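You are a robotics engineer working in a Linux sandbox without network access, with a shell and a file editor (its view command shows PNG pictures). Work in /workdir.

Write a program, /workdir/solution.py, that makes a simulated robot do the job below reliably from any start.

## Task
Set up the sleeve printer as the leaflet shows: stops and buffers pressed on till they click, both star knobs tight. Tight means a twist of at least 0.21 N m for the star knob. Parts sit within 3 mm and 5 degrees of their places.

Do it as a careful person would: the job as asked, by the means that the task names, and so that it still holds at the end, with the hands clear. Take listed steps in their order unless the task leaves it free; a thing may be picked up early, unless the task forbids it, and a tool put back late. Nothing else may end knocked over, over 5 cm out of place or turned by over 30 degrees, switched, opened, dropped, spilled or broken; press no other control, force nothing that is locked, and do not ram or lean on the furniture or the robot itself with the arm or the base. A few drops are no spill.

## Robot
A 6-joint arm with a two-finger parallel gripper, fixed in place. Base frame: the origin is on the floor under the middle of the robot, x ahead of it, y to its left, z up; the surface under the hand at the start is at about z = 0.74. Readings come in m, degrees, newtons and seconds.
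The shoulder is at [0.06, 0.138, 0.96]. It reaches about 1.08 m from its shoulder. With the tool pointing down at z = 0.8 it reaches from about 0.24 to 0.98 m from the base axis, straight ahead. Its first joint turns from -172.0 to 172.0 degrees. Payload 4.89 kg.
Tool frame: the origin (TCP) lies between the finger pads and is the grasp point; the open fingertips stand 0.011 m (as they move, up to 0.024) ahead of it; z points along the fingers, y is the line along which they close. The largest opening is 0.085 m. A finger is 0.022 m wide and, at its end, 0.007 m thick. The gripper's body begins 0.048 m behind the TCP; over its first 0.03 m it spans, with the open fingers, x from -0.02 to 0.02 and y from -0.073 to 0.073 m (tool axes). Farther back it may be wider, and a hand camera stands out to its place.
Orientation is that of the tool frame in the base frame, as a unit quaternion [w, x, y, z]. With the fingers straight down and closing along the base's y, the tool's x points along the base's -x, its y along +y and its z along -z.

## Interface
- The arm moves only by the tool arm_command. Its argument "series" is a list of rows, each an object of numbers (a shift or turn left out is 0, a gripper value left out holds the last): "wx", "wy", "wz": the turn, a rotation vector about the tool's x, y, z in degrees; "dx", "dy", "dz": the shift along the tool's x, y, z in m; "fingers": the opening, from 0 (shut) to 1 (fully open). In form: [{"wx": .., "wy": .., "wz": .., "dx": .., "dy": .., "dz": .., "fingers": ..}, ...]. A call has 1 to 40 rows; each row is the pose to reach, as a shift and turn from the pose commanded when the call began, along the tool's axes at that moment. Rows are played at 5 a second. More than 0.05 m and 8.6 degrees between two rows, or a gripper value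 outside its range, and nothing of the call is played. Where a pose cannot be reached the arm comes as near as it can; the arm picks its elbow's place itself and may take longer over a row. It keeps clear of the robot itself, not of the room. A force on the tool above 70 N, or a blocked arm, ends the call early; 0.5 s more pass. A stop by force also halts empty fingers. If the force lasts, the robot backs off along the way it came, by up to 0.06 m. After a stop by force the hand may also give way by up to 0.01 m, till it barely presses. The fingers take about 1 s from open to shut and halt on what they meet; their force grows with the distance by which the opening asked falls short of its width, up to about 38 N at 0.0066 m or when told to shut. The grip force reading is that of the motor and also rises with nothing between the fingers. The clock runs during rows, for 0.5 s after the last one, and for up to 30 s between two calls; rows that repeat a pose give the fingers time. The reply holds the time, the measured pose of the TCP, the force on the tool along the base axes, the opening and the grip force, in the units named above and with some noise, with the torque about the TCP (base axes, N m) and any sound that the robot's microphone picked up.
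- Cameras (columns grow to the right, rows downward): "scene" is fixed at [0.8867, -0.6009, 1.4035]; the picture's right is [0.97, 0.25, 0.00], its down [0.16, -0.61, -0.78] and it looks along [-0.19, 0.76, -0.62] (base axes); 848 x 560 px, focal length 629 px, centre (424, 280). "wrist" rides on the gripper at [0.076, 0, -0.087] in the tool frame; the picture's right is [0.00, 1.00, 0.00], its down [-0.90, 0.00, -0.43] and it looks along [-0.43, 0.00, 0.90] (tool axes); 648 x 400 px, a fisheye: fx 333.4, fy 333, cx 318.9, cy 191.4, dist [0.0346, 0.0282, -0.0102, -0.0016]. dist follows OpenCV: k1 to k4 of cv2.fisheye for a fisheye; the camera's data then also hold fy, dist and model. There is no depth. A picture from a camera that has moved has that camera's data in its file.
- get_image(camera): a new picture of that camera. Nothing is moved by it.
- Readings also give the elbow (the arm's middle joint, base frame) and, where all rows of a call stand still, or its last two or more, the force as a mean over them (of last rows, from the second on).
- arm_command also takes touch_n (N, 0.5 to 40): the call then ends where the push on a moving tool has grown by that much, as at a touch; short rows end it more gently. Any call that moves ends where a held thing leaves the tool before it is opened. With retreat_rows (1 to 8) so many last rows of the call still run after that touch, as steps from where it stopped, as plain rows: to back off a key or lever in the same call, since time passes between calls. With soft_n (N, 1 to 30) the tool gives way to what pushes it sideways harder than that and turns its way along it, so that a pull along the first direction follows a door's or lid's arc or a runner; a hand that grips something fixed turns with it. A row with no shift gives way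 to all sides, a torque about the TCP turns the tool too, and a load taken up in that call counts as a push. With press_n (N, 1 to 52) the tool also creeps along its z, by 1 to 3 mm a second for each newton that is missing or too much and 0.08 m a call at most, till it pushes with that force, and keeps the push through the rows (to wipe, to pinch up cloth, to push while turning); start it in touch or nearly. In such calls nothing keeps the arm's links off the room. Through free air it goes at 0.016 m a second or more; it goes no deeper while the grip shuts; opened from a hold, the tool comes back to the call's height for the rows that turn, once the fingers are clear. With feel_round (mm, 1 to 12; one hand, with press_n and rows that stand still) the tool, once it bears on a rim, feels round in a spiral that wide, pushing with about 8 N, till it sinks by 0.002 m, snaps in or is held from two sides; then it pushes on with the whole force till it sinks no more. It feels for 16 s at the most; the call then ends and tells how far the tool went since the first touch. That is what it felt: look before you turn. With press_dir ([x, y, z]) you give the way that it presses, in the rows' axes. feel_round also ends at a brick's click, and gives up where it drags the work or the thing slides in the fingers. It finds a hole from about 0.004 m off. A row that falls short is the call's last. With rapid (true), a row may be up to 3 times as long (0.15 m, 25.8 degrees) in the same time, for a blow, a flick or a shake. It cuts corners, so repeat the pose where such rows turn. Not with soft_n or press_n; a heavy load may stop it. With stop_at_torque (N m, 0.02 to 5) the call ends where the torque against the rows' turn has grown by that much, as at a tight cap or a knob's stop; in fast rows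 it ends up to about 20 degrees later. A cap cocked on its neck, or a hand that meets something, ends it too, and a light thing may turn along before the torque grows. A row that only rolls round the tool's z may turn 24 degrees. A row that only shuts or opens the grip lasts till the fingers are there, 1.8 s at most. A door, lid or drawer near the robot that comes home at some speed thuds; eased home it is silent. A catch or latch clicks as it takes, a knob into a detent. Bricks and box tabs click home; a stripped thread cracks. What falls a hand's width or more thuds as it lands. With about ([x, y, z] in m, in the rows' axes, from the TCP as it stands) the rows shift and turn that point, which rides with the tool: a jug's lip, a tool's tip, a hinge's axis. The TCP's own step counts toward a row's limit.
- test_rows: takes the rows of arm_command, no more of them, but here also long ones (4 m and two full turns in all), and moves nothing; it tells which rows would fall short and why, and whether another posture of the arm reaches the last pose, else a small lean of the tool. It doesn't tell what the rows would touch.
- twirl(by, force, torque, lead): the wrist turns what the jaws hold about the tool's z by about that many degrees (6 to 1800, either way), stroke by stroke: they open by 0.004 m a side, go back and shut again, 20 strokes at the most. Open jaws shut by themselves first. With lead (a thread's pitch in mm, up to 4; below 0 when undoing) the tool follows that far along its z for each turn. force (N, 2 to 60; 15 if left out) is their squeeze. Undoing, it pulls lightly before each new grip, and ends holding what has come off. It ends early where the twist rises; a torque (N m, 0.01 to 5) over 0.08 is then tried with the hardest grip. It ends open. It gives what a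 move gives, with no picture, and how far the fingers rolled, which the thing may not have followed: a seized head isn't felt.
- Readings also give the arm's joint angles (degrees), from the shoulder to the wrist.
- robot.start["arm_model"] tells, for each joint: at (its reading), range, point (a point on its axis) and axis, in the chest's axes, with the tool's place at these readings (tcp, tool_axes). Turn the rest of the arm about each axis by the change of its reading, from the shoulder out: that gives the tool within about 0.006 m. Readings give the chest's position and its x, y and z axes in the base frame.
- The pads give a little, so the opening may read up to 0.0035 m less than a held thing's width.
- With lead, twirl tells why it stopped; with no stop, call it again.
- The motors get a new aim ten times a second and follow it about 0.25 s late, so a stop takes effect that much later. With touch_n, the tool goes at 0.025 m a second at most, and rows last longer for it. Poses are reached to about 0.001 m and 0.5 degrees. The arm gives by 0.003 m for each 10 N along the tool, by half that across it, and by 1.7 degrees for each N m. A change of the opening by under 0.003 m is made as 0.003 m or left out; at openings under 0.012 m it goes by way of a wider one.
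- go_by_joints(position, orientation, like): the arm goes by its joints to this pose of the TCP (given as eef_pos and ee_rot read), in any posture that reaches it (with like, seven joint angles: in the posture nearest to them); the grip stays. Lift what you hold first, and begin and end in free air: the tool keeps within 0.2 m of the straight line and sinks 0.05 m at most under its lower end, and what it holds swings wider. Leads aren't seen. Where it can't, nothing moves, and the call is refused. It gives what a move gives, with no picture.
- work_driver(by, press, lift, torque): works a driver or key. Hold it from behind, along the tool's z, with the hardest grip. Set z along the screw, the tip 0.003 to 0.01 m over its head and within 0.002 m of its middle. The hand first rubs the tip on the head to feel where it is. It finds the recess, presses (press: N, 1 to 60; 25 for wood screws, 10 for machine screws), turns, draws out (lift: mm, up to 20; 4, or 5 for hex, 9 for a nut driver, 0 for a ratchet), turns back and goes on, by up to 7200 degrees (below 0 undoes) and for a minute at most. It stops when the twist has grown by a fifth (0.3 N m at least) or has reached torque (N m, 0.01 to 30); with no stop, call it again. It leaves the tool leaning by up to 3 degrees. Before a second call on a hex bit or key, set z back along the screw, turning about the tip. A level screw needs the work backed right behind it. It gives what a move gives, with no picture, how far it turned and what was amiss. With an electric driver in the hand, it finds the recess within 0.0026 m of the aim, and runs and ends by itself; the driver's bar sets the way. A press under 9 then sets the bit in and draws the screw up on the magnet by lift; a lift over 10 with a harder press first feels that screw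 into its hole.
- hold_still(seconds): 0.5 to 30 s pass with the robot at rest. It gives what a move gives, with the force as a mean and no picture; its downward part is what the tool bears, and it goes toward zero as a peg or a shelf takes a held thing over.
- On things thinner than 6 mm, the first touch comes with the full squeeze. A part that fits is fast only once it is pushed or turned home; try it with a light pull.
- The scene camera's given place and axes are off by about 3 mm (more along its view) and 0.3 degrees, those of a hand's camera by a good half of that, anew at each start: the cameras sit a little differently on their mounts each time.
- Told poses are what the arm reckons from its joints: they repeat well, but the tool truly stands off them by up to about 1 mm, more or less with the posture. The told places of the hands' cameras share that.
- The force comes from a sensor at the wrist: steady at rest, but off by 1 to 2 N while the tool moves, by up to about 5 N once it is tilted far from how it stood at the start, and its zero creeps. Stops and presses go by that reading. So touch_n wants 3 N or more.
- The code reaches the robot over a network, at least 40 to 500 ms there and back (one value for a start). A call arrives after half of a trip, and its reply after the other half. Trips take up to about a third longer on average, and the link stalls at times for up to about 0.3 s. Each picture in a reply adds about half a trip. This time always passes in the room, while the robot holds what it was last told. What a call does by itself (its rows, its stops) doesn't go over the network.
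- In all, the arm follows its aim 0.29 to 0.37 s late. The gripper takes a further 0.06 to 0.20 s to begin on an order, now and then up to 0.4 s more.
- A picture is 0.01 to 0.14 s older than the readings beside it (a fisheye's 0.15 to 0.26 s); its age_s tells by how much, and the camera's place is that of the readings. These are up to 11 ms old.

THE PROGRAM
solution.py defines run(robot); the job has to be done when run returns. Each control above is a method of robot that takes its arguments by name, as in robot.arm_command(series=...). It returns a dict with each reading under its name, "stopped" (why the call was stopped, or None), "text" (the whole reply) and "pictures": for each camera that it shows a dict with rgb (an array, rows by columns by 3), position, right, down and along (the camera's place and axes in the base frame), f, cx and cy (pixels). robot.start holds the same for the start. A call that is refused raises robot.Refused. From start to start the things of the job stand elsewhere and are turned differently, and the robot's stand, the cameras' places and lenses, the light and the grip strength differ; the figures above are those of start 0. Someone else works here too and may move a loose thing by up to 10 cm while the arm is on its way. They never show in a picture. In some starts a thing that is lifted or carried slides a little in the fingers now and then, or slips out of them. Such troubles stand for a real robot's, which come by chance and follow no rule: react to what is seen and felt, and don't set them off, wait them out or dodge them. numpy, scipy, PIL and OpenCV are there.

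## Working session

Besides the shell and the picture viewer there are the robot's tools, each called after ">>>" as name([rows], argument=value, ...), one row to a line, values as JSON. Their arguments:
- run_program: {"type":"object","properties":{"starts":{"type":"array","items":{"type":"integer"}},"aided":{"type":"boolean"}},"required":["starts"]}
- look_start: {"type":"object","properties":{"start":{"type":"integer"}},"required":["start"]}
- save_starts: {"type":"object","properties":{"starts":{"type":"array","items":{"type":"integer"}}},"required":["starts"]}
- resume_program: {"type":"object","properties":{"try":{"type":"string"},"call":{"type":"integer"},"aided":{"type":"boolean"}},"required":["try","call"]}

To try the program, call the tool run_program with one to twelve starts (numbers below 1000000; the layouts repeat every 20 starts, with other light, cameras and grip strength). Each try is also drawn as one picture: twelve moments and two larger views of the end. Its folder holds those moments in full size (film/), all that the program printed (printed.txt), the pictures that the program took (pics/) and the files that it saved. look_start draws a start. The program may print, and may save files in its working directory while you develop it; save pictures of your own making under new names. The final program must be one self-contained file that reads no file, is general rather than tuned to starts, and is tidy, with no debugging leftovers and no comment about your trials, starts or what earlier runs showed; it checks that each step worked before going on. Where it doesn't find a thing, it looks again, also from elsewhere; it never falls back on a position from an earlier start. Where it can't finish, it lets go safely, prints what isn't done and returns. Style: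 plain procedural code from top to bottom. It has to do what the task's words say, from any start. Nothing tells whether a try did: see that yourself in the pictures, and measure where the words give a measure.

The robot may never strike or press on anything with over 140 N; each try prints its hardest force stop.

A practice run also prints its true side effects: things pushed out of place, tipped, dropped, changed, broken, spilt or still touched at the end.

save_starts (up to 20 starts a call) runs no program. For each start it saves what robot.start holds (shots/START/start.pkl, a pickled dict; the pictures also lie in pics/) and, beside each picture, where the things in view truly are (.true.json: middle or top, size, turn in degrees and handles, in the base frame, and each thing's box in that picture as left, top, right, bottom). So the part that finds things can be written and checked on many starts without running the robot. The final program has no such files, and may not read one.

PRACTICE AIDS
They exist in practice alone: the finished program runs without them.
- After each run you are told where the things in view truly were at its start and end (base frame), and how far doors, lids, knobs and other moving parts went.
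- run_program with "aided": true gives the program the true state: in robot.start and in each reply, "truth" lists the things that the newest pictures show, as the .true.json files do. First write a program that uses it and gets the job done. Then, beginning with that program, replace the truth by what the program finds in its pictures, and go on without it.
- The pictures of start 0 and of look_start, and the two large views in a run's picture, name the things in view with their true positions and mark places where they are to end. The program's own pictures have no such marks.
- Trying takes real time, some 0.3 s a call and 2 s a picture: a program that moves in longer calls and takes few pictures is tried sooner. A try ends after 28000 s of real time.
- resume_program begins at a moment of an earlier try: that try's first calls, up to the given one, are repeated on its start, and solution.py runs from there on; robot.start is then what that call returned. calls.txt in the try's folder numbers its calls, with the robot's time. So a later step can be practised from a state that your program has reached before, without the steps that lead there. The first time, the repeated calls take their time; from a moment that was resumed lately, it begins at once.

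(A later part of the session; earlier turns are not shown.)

View /workdir/v/m0.png

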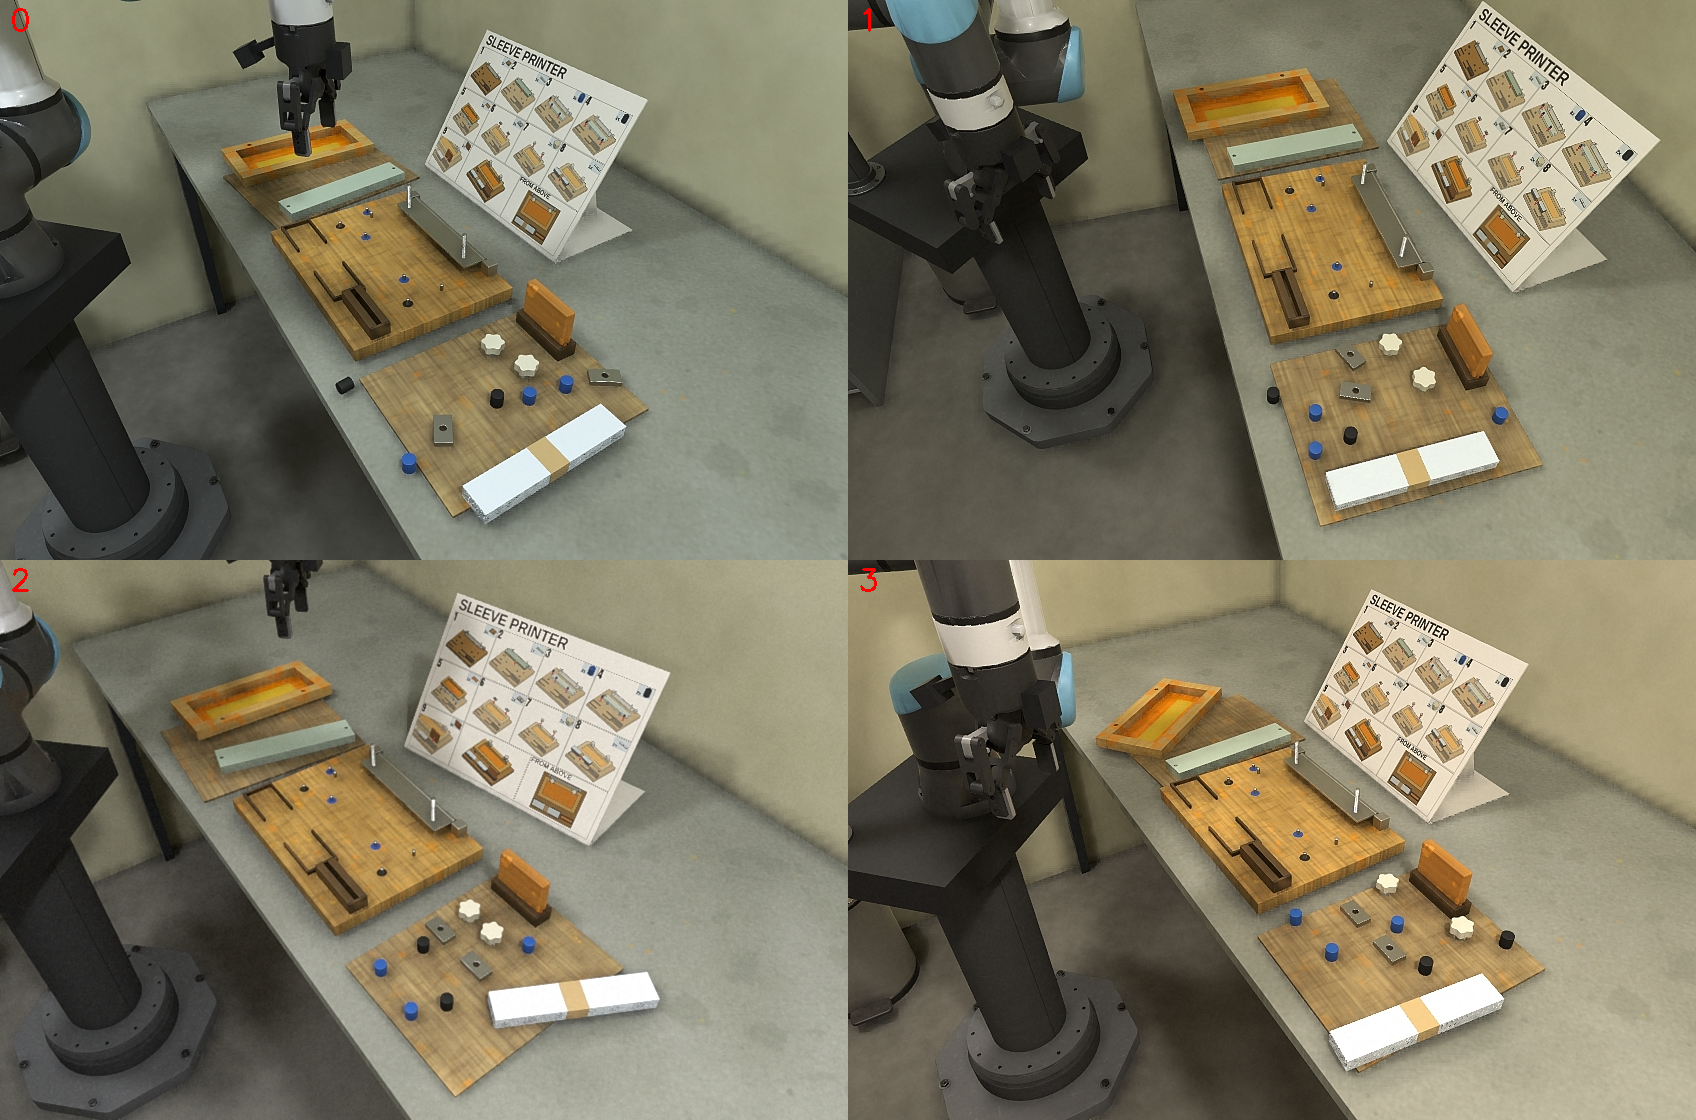

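View /workdir/v/m4.png

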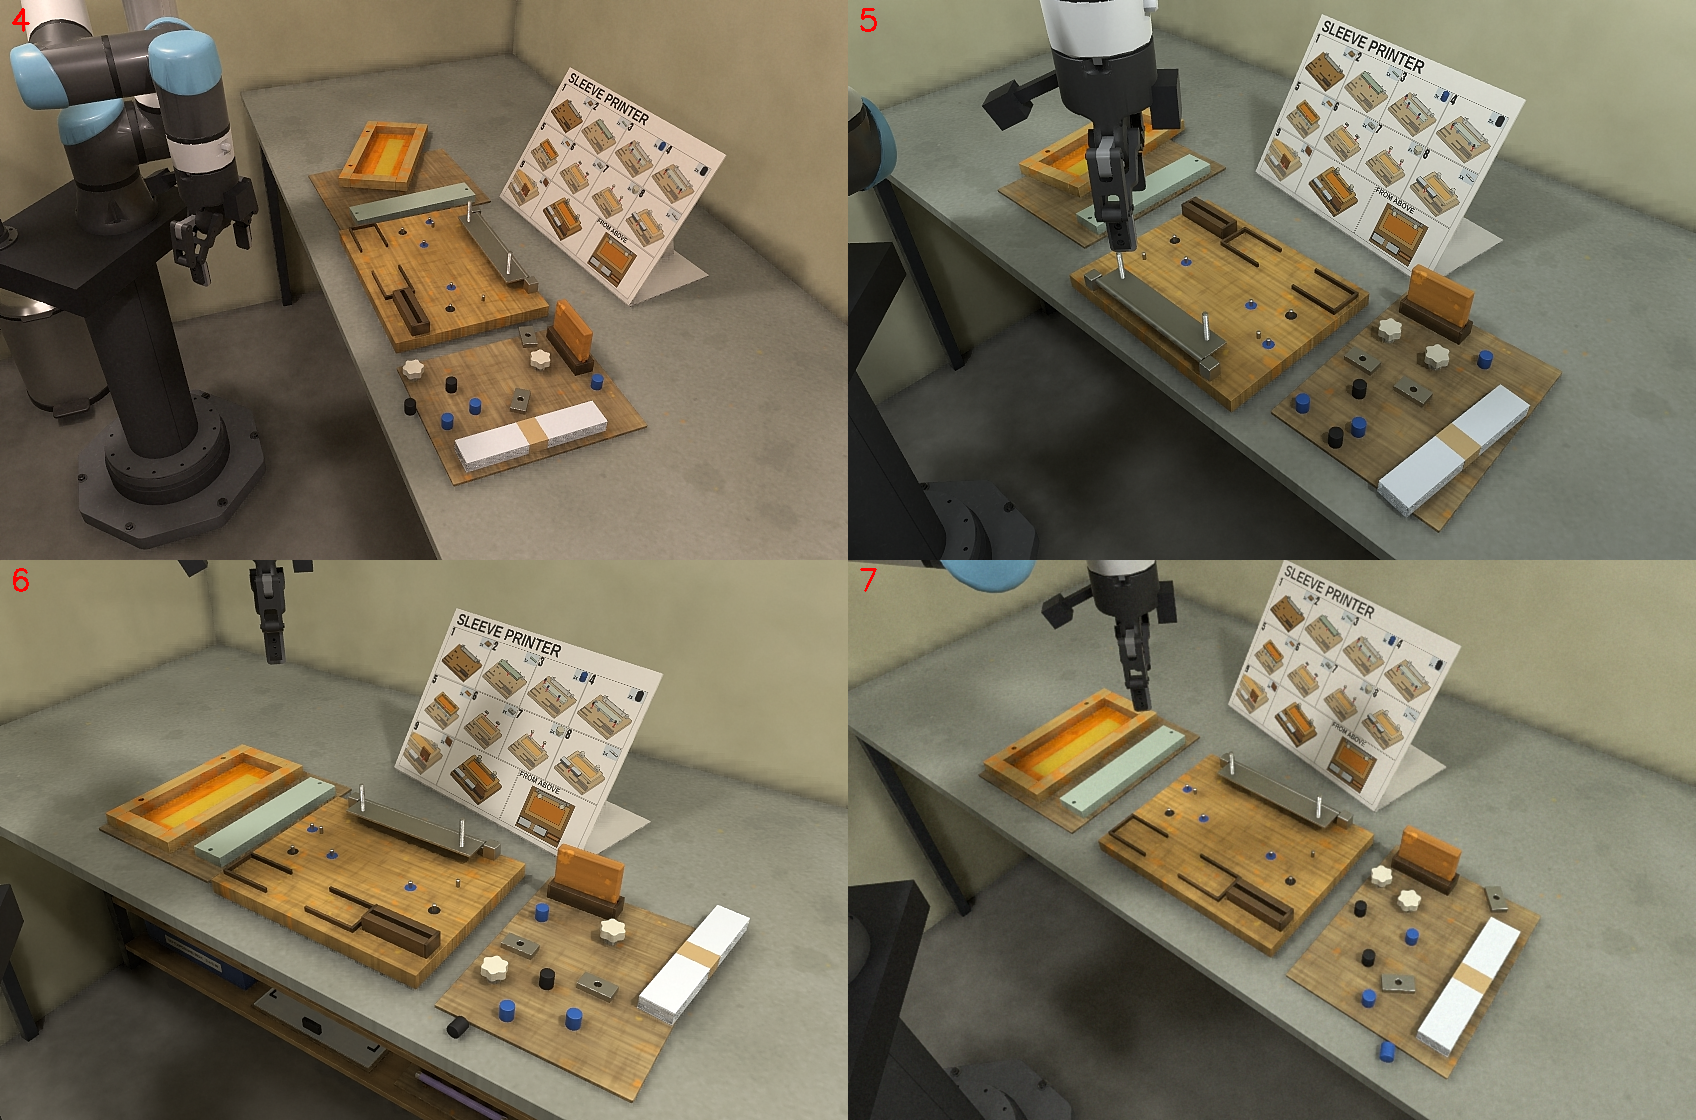

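View /workdir/v/m8.png

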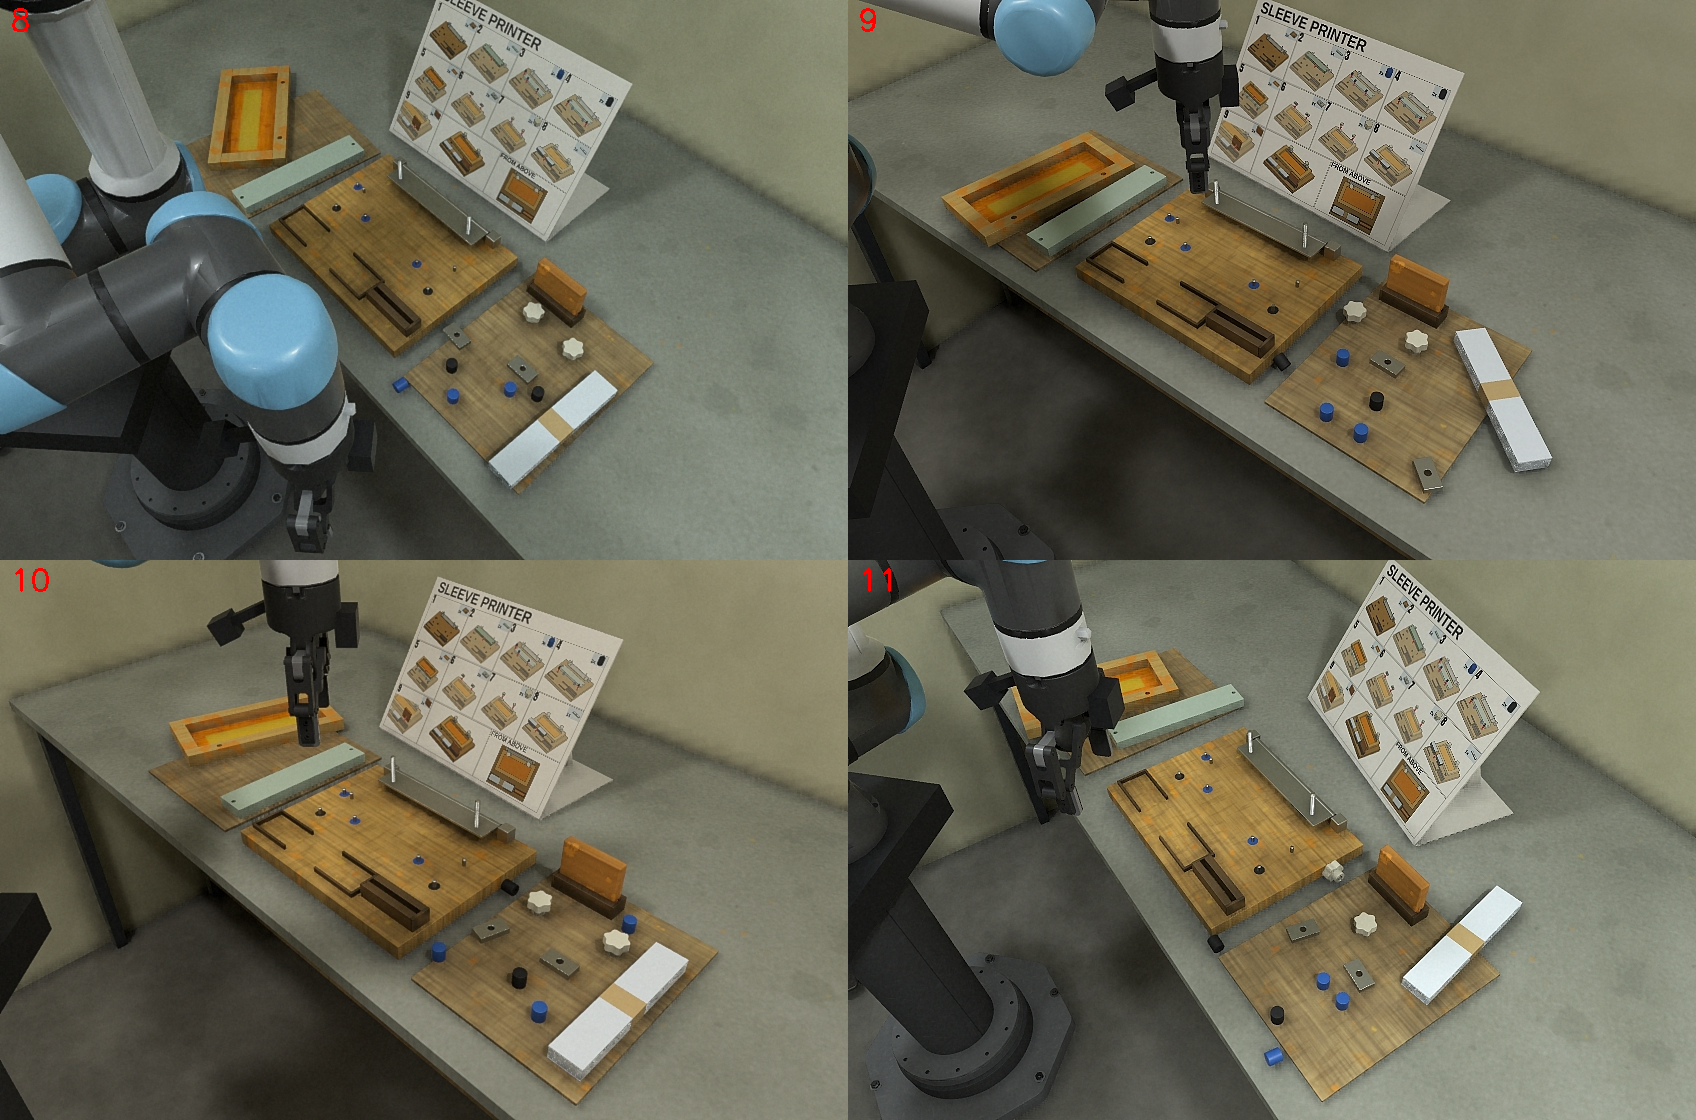

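View /workdir/v/m12.png

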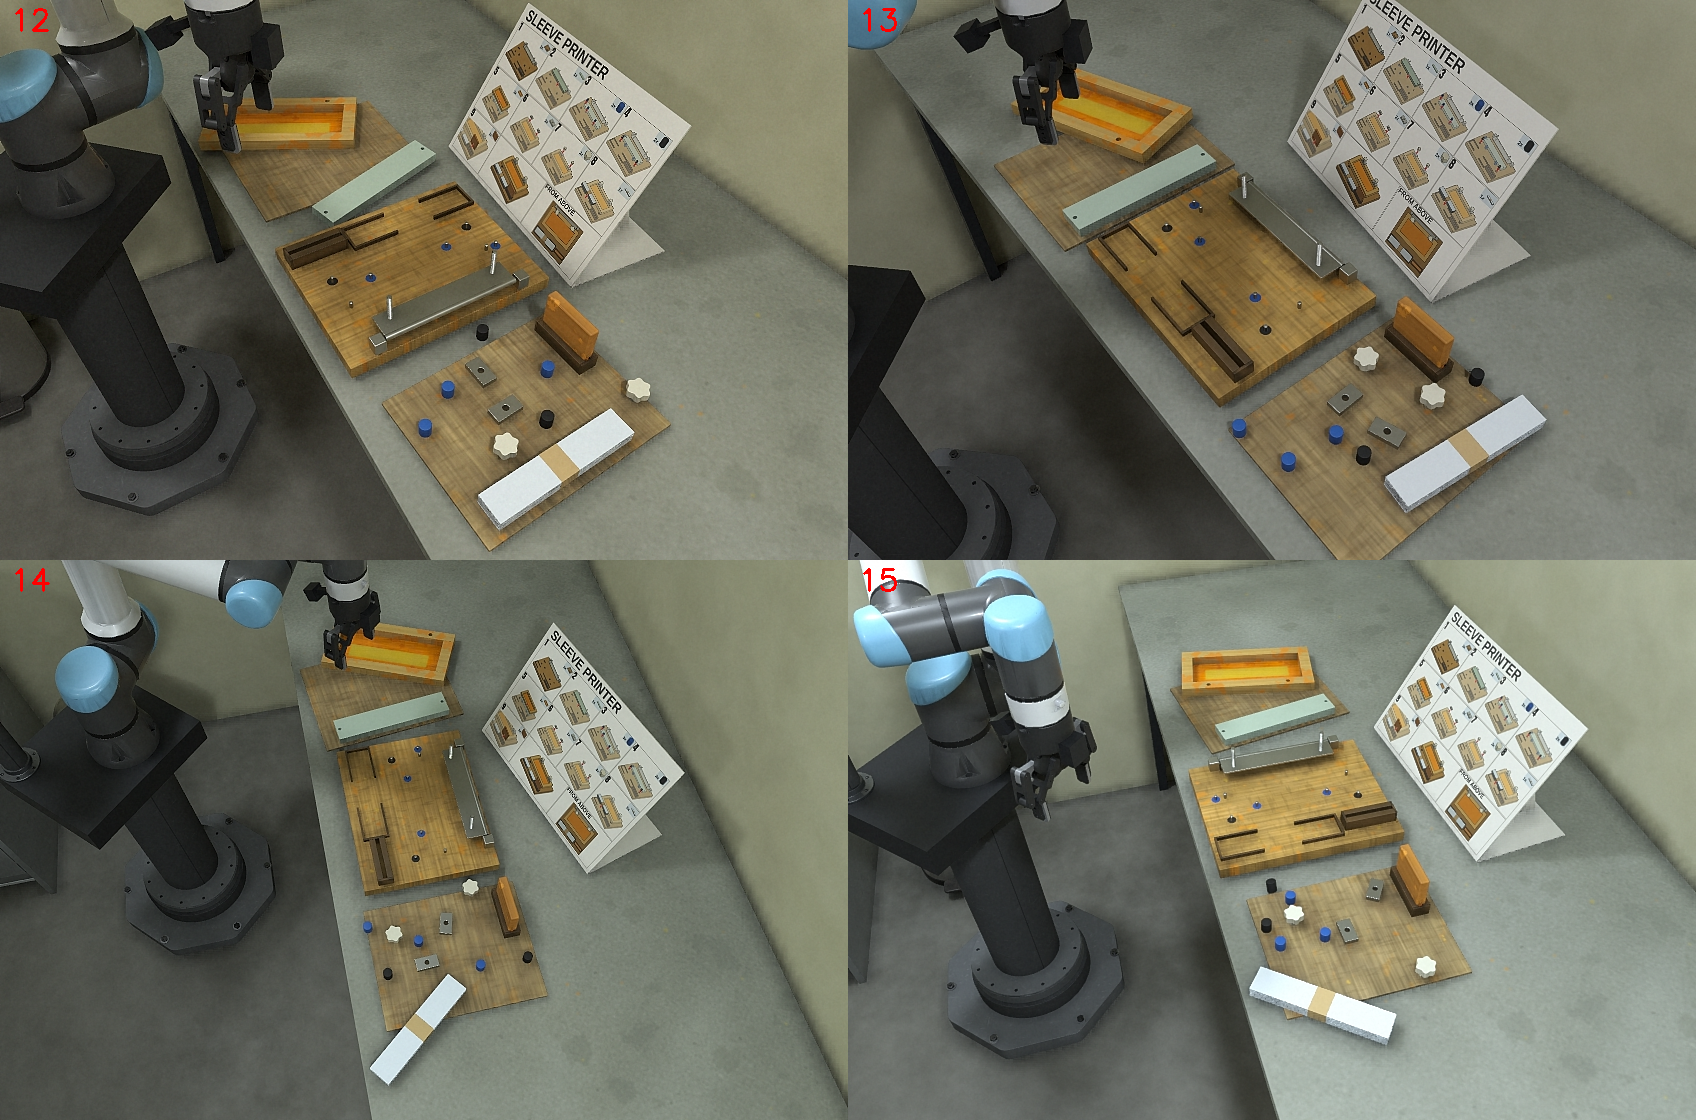

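View /workdir/v/m16.png

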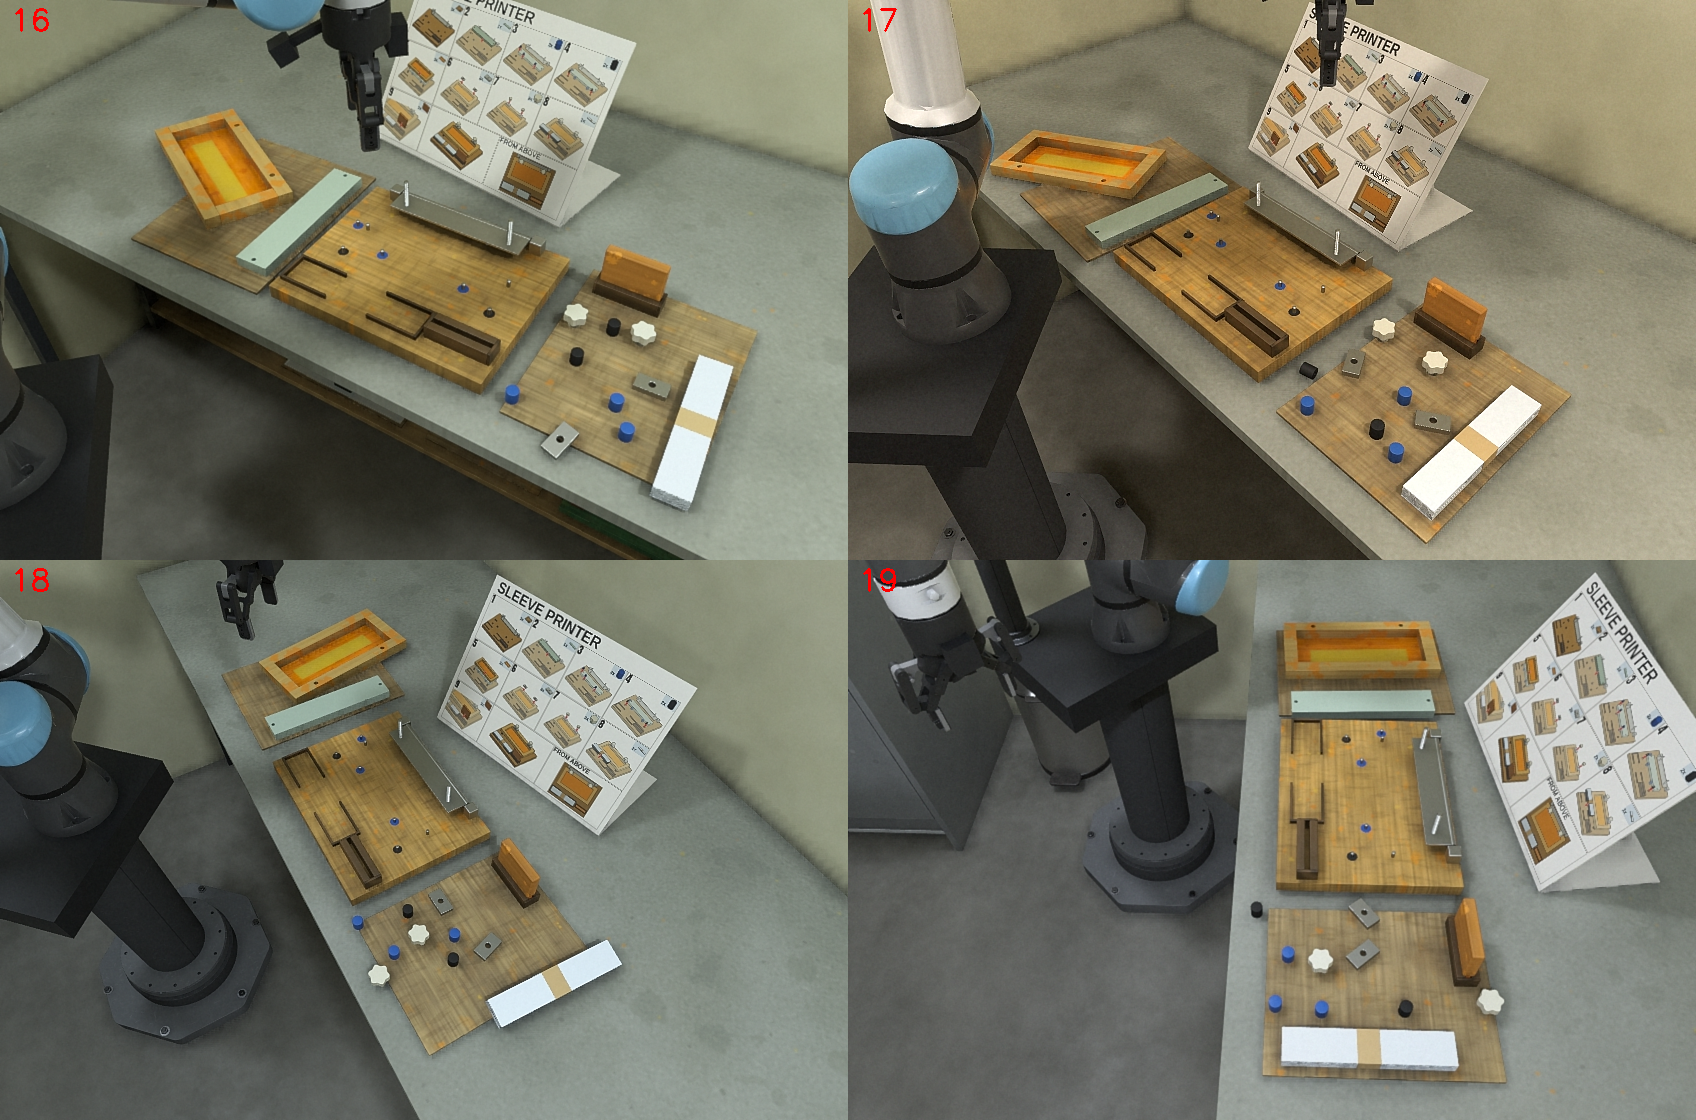

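```bash
mkdir -p /workdir/dev; cd /workdir; cat > dev/lib0.py <<'EOF'
import numpy as np, cv2, pickle, os, sys, time
from scipy.spatial.transform import Rotation as Rot
CAM_AT=np.array([0.076,0,-0.087])
CAM_R=np.array([[0,1,0],[-0.9024,0,-0.4309],[-0.4309,0,0.9024]]).T
S={}
def quat_R(q): return Rot.from_quat([q[1],q[2],q[3],q[0]]).as_matrix()
def R_quat(R):
    q=Rot.from_matrix(R).as_quat(); return [float(q[3]),float(q[0]),float(q[1]),float(q[2])]
def Rz(d): return Rot.from_euler('z',d,degrees=True).as_matrix()
def Ry(d): return Rot.from_euler('y',d,degrees=True).as_matrix()
def Rx(d): return Rot.from_euler('x',d,degrees=True).as_matrix()
DOWN=np.diag([-1.,1,-1])
def note(r):
    S['r']=r
    if 'eef_pos' in r: S['p']=np.array(r['eef_pos']); S['R']=quat_R(r['ee_rot'])
    return r
def rows_to(p,R,step=0.04,turn=8.0,fingers=None,p0=None,R0=None):
    p0=S['p'] if p0 is None else p0; R0=S['R'] if R0 is None else R0
    d=R0.T@(np.asarray(p)-p0); w=Rot.from_matrix(R0.T@R).as_rotvec(degrees=True)
    n=int(max(1,np.ceil(np.linalg.norm(d)/step),np.ceil(np.linalg.norm(w)/turn)))
    rows=[]
    for i in range(1,n+1):
        a=i/n; r=dict(zip(('dx','dy','dz','wx','wy','wz'),map(float,np.r_[d*a,w*a])))
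        if fingers is not None: r['fingers']=fingers
        rows.append(r)
    return rows
def move(robot,p,R,**k):
    kw={a:k.pop(a) for a in list(k) if a not in('step','turn','fingers')}
    r=note(robot.arm_command(series=rows_to(p,R,**k),**kw))
    return r
def shot(robot,name,cam='wrist'):
    r=robot.get_image(camera=cam)
    pic=r['pictures'][cam]
    pickle.dump(dict(pic=pic,r={k:v for k,v in S['r'].items() if k!='pictures'},truth=r.get('truth')),open(name+'.pkl','wb'))
    return pic
def cam_pose(pos,along,down):
    z=np.array(along,float); z/=np.linalg.norm(z); y=np.array(down,float); y-=z*(y@z); y/=np.linalg.norm(y); x=np.cross(y,z)
    R=np.c_[x,y,z]@CAM_R.T
    return np.array(pos)-R@CAM_AT,R
EOF
cat dev/lib0.py > solution.py; cat >> solution.py <<'EOF'
def run(robot):
    note(robot.start)
    print(os.getcwd(), sys.version, os.listdir('.'), os.path.exists('/workdir/dev'), os.cpu_count())
    print([t for t in robot.start.get('truth',[])][:2] if isinstance(robot.start.get('truth'),list) else robot.start.get('truth'))
    c=np.array([0.785,0.50,0.873]); 
    n=np.array([np.cos(np.radians(40)),np.sin(np.radians(40)),0]); s=np.array([n[1],-n[0],0])
    along=n*np.cos(np.radians(35))+np.array([0,0,-np.sin(np.radians(35))])
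    p,R=cam_pose(c-along*0.30,along,[0,0,-1])
    print(robot.test_rows(series=rows_to(p,R))['text'])
    R=DOWN
    p,R=cam_pose(c-along*0.30,along,[0,0,1])
    print(robot.test_rows(series=rows_to(p,R))['text'])
    r=move(robot,p,R)
    print(r['text'],r.keys(),r['pictures'].keys())
    shot(robot,'l0'); shot(robot,'s0','scene')
    r=robot.get_image(camera='wrist'); print(r.keys(), r['text'])
EOF
```

```text
(no output)
```

>>> run_program(starts=[0], aided=true)

```text
start 0: the program ran to its end; ended at 4 s after 6 calls; force stops 0; side effects: none; picture: runs/002_start0/film.png
truly, at the start (base frame, m): printer base middle [0.605, 0.216, 0.765], turned -45.0 degrees; printing bed middle [0.452, 0.429, 0.755], turned 52.0 degrees; orange screen middle [0.297, 0.562, 0.757], turned 46.0 degrees; clamp plate middle [0.977, 0.045, 0.75], turned -168.0 degrees; clamp plate middle [0.781, -0.099, 0.75], turned -75.0 degrees; small squeegee middle [0.887, 0.11, 0.788], turned -45.0 degrees; blank sleeve pack middle [0.914, -0.115, 0.756], turned -132.0 degrees; register stop middle [0.752, -0.157, 0.749], turned -117.0 degrees; register stop middle [0.88, -0.019, 0.755], turned -20.0 degrees; register stop middle [0.926, 0.014, 0.755], turned -175.0 degrees; rubber buffer middle [0.632, -0.057, 0.749], turned 141.0 degrees; rubber buffer middle [0.839, -0.035, 0.756], turned 159.0 degrees; star knob middle [0.817, 0.058, 0.758], turned -170.0 degrees; star knob middle [0.87, 0.028, 0.758], turned 135.0 degrees; hinge plate middle [0.684, 0.296, 0.787], turned to -0.0 degrees (shut 0.0, open 100.0); press parts board middle [0.841, -0.014, 0.754], turned -45.0 degrees
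truly, at the end (base frame, m): printer base middle [0.605, 0.216, 0.765], turned -45.0 degrees; printing bed middle [0.452, 0.429, 0.755], turned 52.0 degrees; orange screen middle [0.297, 0.562, 0.757], turned 46.0 degrees; clamp plate middle [0.977, 0.045, 0.75], turned -168.0 degrees; clamp plate middle [0.781, -0.099, 0.75], turned -75.0 degrees; small squeegee middle [0.887, 0.11, 0.788], turned -45.0 degrees; blank sleeve pack middle [0.914, -0.115, 0.756], turned -132.0 degrees; register stop middle [0.752, -0.157, 0.749], turned -117.0 degrees; register stop middle [0.88, -0.019, 0.755], turned -20.0 degrees; register stop middle [0.926, 0.014, 0.755], turned -175.0 degrees; rubber buffer middle [0.632, -0.057, 0.749], turned 141.0 degrees; rubber buffer middle [0.839, -0.035, 0.756], turned 159.0 degrees; star knob middle [0.817, 0.058, 0.758], turned -170.0 degrees; star knob middle [0.87, 0.028, 0.758], turned 135.0 degrees; printer leaflet middle [0.797, 0.518, 0.873], turned -43.0 degrees; hinge plate middle [0.684, 0.296, 0.787], turned to -0.0 degrees (shut 0.0, open 100.0)
truly, parts that move: hinge plate turns from 0 (shut) to 100 (open) degrees: -0 at the start, -0 to -0 on the way, -0 at the end
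/workdir/runs/002_start0 3.13.15 (main, Aug  5 2026, 12:25:43) [GCC 15.3.0] ['.link', 'solution.py', 'printed.txt', 'pics'] True 2
[{'name': 'printer base', 'centre': [0.605, 0.216, 0.765], 'size': [0.35, 0.28, 0.05], 'yaw': -45.0, 'tilt': 0, 'foot_top_z': [0.74, 0.79]}, {'name': 'printing bed', 'centre': [0.452, 0.429, 0.755], 'size': [0.262, 0.056, 0.018], 'yaw': 52.0, 'tilt': 0, 'foot_top_z': [0.746, 0.764]}]
every row is in reach
every row is in reach
t: 3.0
eef_pos: [0.6797, 0.4122, 1.0066]
ee_rot: [0.238, -0.33, 0.91, 0.085]
force: [-0.5, -1.5, 0.0]
wrist_torque: [0.17, -0.13, 0.04]
width: 0.0853
grip_force: 0.1
joint angles: [20.2, 24.1, 0.0, 92.7, 144.7, 80.6, -17.3]
elbow: [0.2211, 0.0671, 1.348]
joints allow a turn about the tool's z of: [190.0, -150.0]
chest position: [0.0001, -0.0, 0.9601]
chest axes: [[1.0, 0.0001, -0.0001], [-0.0001, 1.0, 0.0], [0.0001, 0.0, 1.0]] dict_keys(['stopped', 'text', 't', 'eef_pos', 'ee_rot', 'force', 'wrist_torque', 'width', 'grip_force', 'joint angles', 'elbow', "joints allow a turn about the tool's z of", 'chest position', 'chest axes', 'truth', 'pictures']) dict_keys([])
dict_keys(['stopped', 'text', 'taken', 'truth', 'pictures']) taken
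```

```bash
cd /workdir; ls -R runs/002_start0; cat runs/002_start0/calls.txt; python3 -c "
import cv2,pickle
d=pickle.load(open('runs/002_start0/l0.pkl','rb'))
im=d['pic']['rgb'][:,:,::-1]
cv2.imwrite('v/a.png',cv2.resize(im[::-1,::-1],None,fx=2.5,fy=2.5,interpolation=cv2.INTER_CUBIC))
"
```

```text
runs/002_start0:
calls.txt
film
film.png
l0.pkl
pics
printed.txt
s0.pkl
solution.py

runs/002_start0/film:
00_0s.png
01_0s.png
02_0s.png
03_4s.png
04_4s.png
05_4s.png
06_4s.png
07_4s.png
08_4s.png
09_4s.png
10_4s.png
11_4s.png

runs/002_start0/pics:
000_scene.json
000_scene.png
000_wrist.json
000_wrist.png
004_wrist.json
004_wrist.png
005_scene.json
005_scene.png
006_wrist.json
006_wrist.png
1 0.2 s test_rows
2 0.5 s test_rows
3 3.0 s arm_command
4 3.3 s get_image
5 3.7 s get_image
6 4.2 s get_image
```

View /workdir/v/a.png

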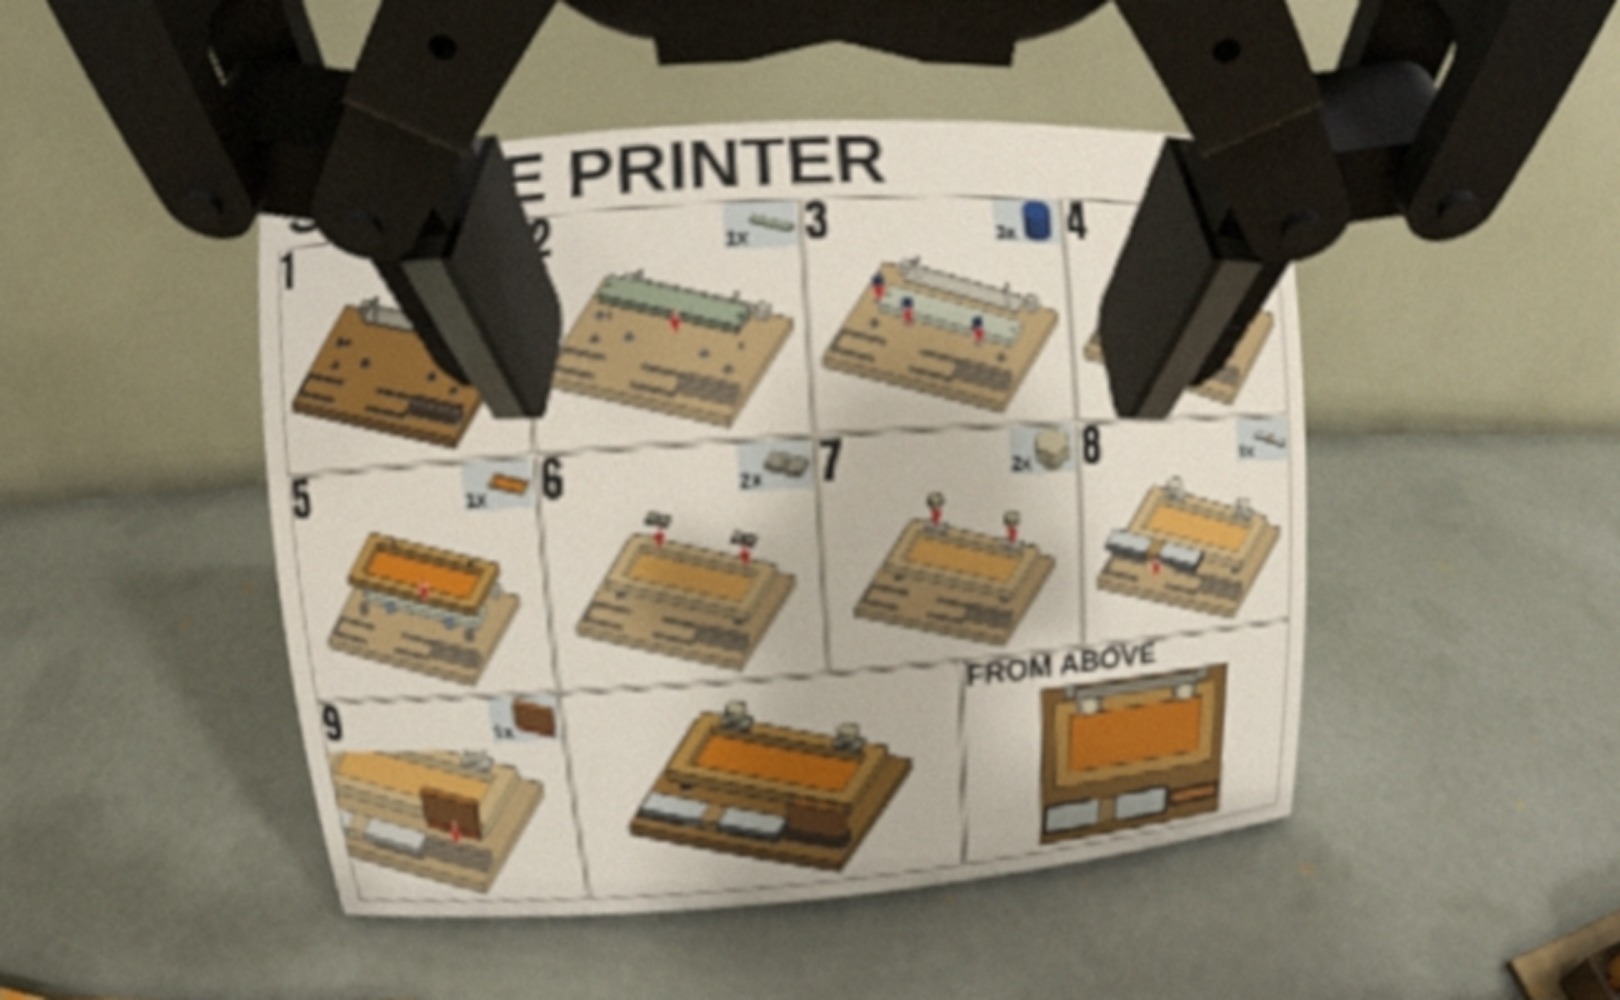

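```bash
cd /workdir; cat >> dev/lib0.py <<'EOF'
def cam_axes(pic): return np.c_[pic['right'],pic['down'],pic['along']]
def project(pic,P):
    q=(np.asarray(P,float)-pic['position'])@cam_axes(pic)
    if 'dist' in pic:
        r=np.hypot(q[...,0],q[...,1])+1e-12; th=np.arctan2(r,q[...,2]); k=pic['dist']; t2=th*th
        d=th*(1+t2*(k[0]+t2*(k[1]+t2*(k[2]+t2*k[3]))))/r
        return np.stack([pic['f']*q[...,0]*d+pic['cx'],pic['fy']*q[...,1]*d+pic['cy']],-1)
    return np.stack([pic['f']*q[...,0]/q[...,2]+pic['cx'],pic['f']*q[...,1]/q[...,2]+pic['cy']],-1)
def ray(pic,uv):
    uv=np.asarray(uv,float)
    x=(uv[...,0]-pic['cx'])/pic['f']; y=(uv[...,1]-pic['cy'])/pic.get('fy',pic['f'])
    if 'dist' in pic:
        d=np.hypot(x,y)+1e-12; th=d.copy(); k=pic['dist']
        for _ in range(12):
            t2=th*th; th=d/(1+t2*(k[0]+t2*(k[1]+t2*(k[2]+t2*k[3]))))
        q=np.stack([x/d*np.sin(th),y/d*np.sin(th),np.cos(th)],-1)
    else:
        q=np.stack([x,y,np.ones_like(x)],-1); q/=np.linalg.norm(q,axis=-1,keepdims=True)
    return q@cam_axes(pic).T
def tri(obs):
    A=np.zeros((3,3)); b=np.zeros(3)
    for pic,uv in obs:
        d=ray(pic,uv); M=np.eye(3)-np.outer(d,d); A+=M; b+=M@pic['position']
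    return np.linalg.solve(A,b)
EOF
python3 -c "
import sys; sys.path.insert(0,'dev')
from lib0 import *
w=pickle.load(open('runs/002_start0/l0.pkl','rb'))['pic']; s=pickle.load(open('runs/002_start0/s0.pkl','rb'))['pic']
f=lambda x,y:(647-x/2.5,399-y/2.5)
print(tri([(w,f(345,912)),(s,(425,164))]),tri([(w,f(1290,815)),(s,(556,263))]))
"
cat dev/lib0.py > solution.py; cat >> solution.py <<'EOF'
def run(robot):
    note(robot.start)
    w=pickle.load(open('/workdir/runs/002_start0/l0.pkl','rb'))['pic']
    f=lambda x,y:(647-x/2.5,399-y/2.5)
    n=np.array([np.cos(np.radians(47)),np.sin(np.radians(47)),0])
    along=n*np.cos(np.radians(35))+np.array([0,0,-np.sin(np.radians(35))])
    s=pickle.load(open('/workdir/runs/002_start0/s0.pkl','rb'))['pic']
    a=tri([(w,f(345,912)),(s,(425,164))])
    pn=n*np.cos(np.radians(25))+np.array([0,0,-np.sin(np.radians(25))])
    p,R=cam_pose(np.array([0.785,0.50,0.873])-along*0.30,along,[0,0,1]); move(robot,p,R)
    for i,(x,y) in enumerate([(700,580),(950,740),(850,330)]):
        d=ray(w,f(x,y)); c=w['position']+d*((a-w['position'])@pn)/(d@pn)
        print(c)
        p,R=cam_pose(c-along*0.175,along,[0,0,1])
        r=move(robot,p,R,touch_n=6); print(r['stopped'],r['eef_pos'])
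        robot.hold_still(seconds=0.5)
        shot(robot,f'l{i}')
    p,R=cam_pose(np.array([0.785,0.50,0.873])-along*0.32,along,[0,0,1]); move(robot,p,R)
    move(robot,[0.6,0.2,0.95],DOWN)
    B=np.array([0.605,0.216,0]); RB=Rz(-45)
    k=0
    for yaw in (45,-45,-135,135):
        if yaw==135:
            move(robot,S['p'],Rz(0)@DOWN)
        for (u,v,z) in [(0,0,0.93),(-0.1,0,0.85),(0.1,0,0.85),(-0.1,0.08,0.87),(0.1,0.08,0.87),(-0.1,-0.08,0.85),(0.1,-0.08,0.85)]:
            p=B+RB@[u,v,z]
            if yaw==-135 and v>0: continue
            r=move(robot,p,Rz(yaw)@DOWN); note(robot.hold_still(seconds=0.5))
            print(k,yaw,p.round(4),S['p'],r['stopped'])
            shot(robot,f'b{k:02d}'); k+=1
EOF
```

```text
[0.58249344 0.58737233 0.74423995] [0.89027444 0.30149999 0.73960125]
```

>>> run_program(starts=[0])

```text
start 0: the program ran to its end; ended at 148 s after 91 calls; force stops 0; side effects: none; picture: runs/003_start0/film.png
truly, at the start (base frame, m): printer base middle [0.605, 0.216, 0.765], turned -45.0 degrees; printing bed middle [0.452, 0.429, 0.755], turned 52.0 degrees; orange screen middle [0.297, 0.562, 0.757], turned 46.0 degrees; clamp plate middle [0.977, 0.045, 0.75], turned -168.0 degrees; clamp plate middle [0.781, -0.099, 0.75], turned -75.0 degrees; small squeegee middle [0.887, 0.11, 0.788], turned -45.0 degrees; blank sleeve pack middle [0.914, -0.115, 0.756], turned -132.0 degrees; register stop middle [0.752, -0.157, 0.749], turned -117.0 degrees; register stop middle [0.88, -0.019, 0.755], turned -20.0 degrees; register stop middle [0.926, 0.014, 0.755], turned -175.0 degrees; rubber buffer middle [0.632, -0.057, 0.749], turned 141.0 degrees; rubber buffer middle [0.839, -0.035, 0.756], turned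 159.0 degrees; star knob middle [0.817, 0.058, 0.758], turned -170.0 degrees; star knob middle [0.87, 0.028, 0.758], turned 135.0 degrees; hinge plate middle [0.684, 0.296, 0.787], turned to -0.0 degrees (shut 0.0, open 100.0); press parts board middle [0.841, -0.014, 0.754], turned -45.0 degrees
truly, at the end (base frame, m): printer base middle [0.605, 0.216, 0.765], turned -45.0 degrees; printing bed middle [0.452, 0.429, 0.755], turned 52.0 degrees; orange screen middle [0.297, 0.562, 0.757], turned 46.0 degrees; clamp plate middle [0.977, 0.045, 0.75], turned -168.0 degrees; clamp plate middle [0.781, -0.099, 0.75], turned -75.0 degrees; small squeegee middle [0.887, 0.11, 0.788], turned -45.0 degrees; blank sleeve pack middle [0.914, -0.115, 0.756], turned -132.0 degrees; register stop middle [0.752, -0.157, 0.749], turned -117.0 degrees; register stop middle [0.88, -0.019, 0.755], turned -20.0 degrees; register stop middle [0.926, 0.014, 0.755], turned -175.0 degrees; rubber buffer middle [0.632, -0.057, 0.749], turned 141.0 degrees; rubber buffer middle [0.839, -0.035, 0.756], turned 159.0 degrees; star knob middle [0.817, 0.058, 0.758], turned -170.0 degrees; star knob middle [0.87, 0.028, 0.758], turned 135.0 degrees; hinge plate middle [0.684, 0.296, 0.787], turned to -0.0 degrees (shut 0.0, open 100.0); press parts board middle [0.841, -0.014, 0.754], turned -45.0 degrees
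truly, parts that move: hinge plate turns from 0 (shut) to 100 (open) degrees: -0 at the start, -0 to -0 on the way, -0 at the end
[0.74018984 0.51620789 0.86326504]
None [0.7171, 0.4916, 0.9261]
[0.78411731 0.43453872 0.79942182]
None [0.7604, 0.4092, 0.8613]
[0.80530289 0.50313858 0.93799833]
None [0.7819, 0.478, 1.0]
0 45 [0.605 0.216 0.93 ] [0.605  0.2163 0.9305] None
1 45 [0.5343 0.2867 0.85  ] [0.5348 0.2865 0.8497] None
2 45 [0.6757 0.1453 0.85  ] [0.6754 0.1463 0.8509] None
3 45 [0.5909 0.3433 0.87  ] [0.5914 0.3417 0.8703] None
4 45 [0.7323 0.2019 0.87  ] [0.7312 0.2034 0.8697] None
5 45 [0.4777 0.2301 0.85  ] [0.4789 0.2301 0.8495] None
6 45 [0.6191 0.0887 0.85  ] [0.618  0.0884 0.8508] None
7 -45 [0.605 0.216 0.93 ] [0.6043 0.2164 0.9299] None
8 -45 [0.5343 0.2867 0.85  ] [0.5353 0.2857 0.8508] None
9 -45 [0.6757 0.1453 0.85  ] [0.675  0.1446 0.8492] None
10 -45 [0.5909 0.3433 0.87  ] [0.5907 0.3431 0.8708] None
11 -45 [0.7323 0.2019 0.87  ] [0.7326 0.2036 0.8699] None
12 -45 [0.4777 0.2301 0.85  ] [0.4786 0.2296 0.8485] None
13 -45 [0.6191 0.0887 0.85  ] [0.6173 0.088  0.8497] None
14 -135 [0.605 0.216 0.93 ] [0.6059 0.2162 0.9303] None
15 -135 [0.5343 0.2867 0.85  ] [0.5349 0.286  0.8497] None
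16 -135 [0.6757 0.1453 0.85  ] [0.6757 0.1465 0.8498] None
17 -135 [0.4777 0.2301 0.85  ] [0.4788 0.2299 0.8494] None
18 -135 [0.6191 0.0887 0.85  ] [0.6182 0.0878 0.8506] None
19 135 [0.605 0.216 0.93 ] [0.6047 0.2161 0.9296] None
20 135 [0.5343 0.2867 0.85  ] [0.5345 0.2872 0.8504] None
21 135 [0.6757 0.1453 0.85  ] [0.6758 0.1449 0.8495] None
22 135 [0.5909 0.3433 0.87  ] [0.5914 0.3435 0.8699] None
23 135 [0.7323 0.2019 0.87  ] [0.7323 0.2018 0.8708] None
24 135 [0.4777 0.2301 0.85  ] [0.4774 0.2287 0.8495] None
25 135 [0.6191 0.0887 0.85  ] [0.6186 0.0893 0.8507] None
```

```bash
cd /workdir; cat > dev/show.py <<'EOF'
import sys,pickle,cv2,numpy as np
# show.py out cols scale files...
out,cols,sc=sys.argv[1],int(sys.argv[2]),float(sys.argv[3])
ims=[]
for f in sys.argv[4:]:
    flip=f.startswith('!'); f=f.lstrip('!')
    im=pickle.load(open(f,'rb'))['pic']['rgb'][:,:,::-1] if f.endswith('pkl') else cv2.imread(f)
    if flip: im=im[::-1,::-1]
    im=cv2.resize(im,None,fx=sc,fy=sc,interpolation=cv2.INTER_CUBIC if sc>1 else cv2.INTER_AREA)
    cv2.putText(im,f.split('/')[-1][:-4],(5,18),0,0.6,(0,0,255),1)
    ims.append(im)
h=max(i.shape[0] for i in ims); w=max(i.shape[1] for i in ims)
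ims=[np.pad(i,((0,h-i.shape[0]),(0,w-i.shape[1]),(0,0))) for i in ims]
while len(ims)%cols: ims.append(ims[0]*0)
cv2.imwrite(out,np.vstack([np.hstack(ims[i:i+cols]) for i in range(0,len(ims),cols)]))
EOF
R=runs/003_start0; python3 dev/show.py v/a.png 1 1.8 '!'$R/l0.pkl '!'$R/l1.pkl;  python3 dev/show.py v/b.png 2 1.3 $R/b00.pkl $R/b01.pkl $R/b03.pkl $R/b06.pkl $R/b09.pkl $R/b21.pkl
```

```text
(no output)
```

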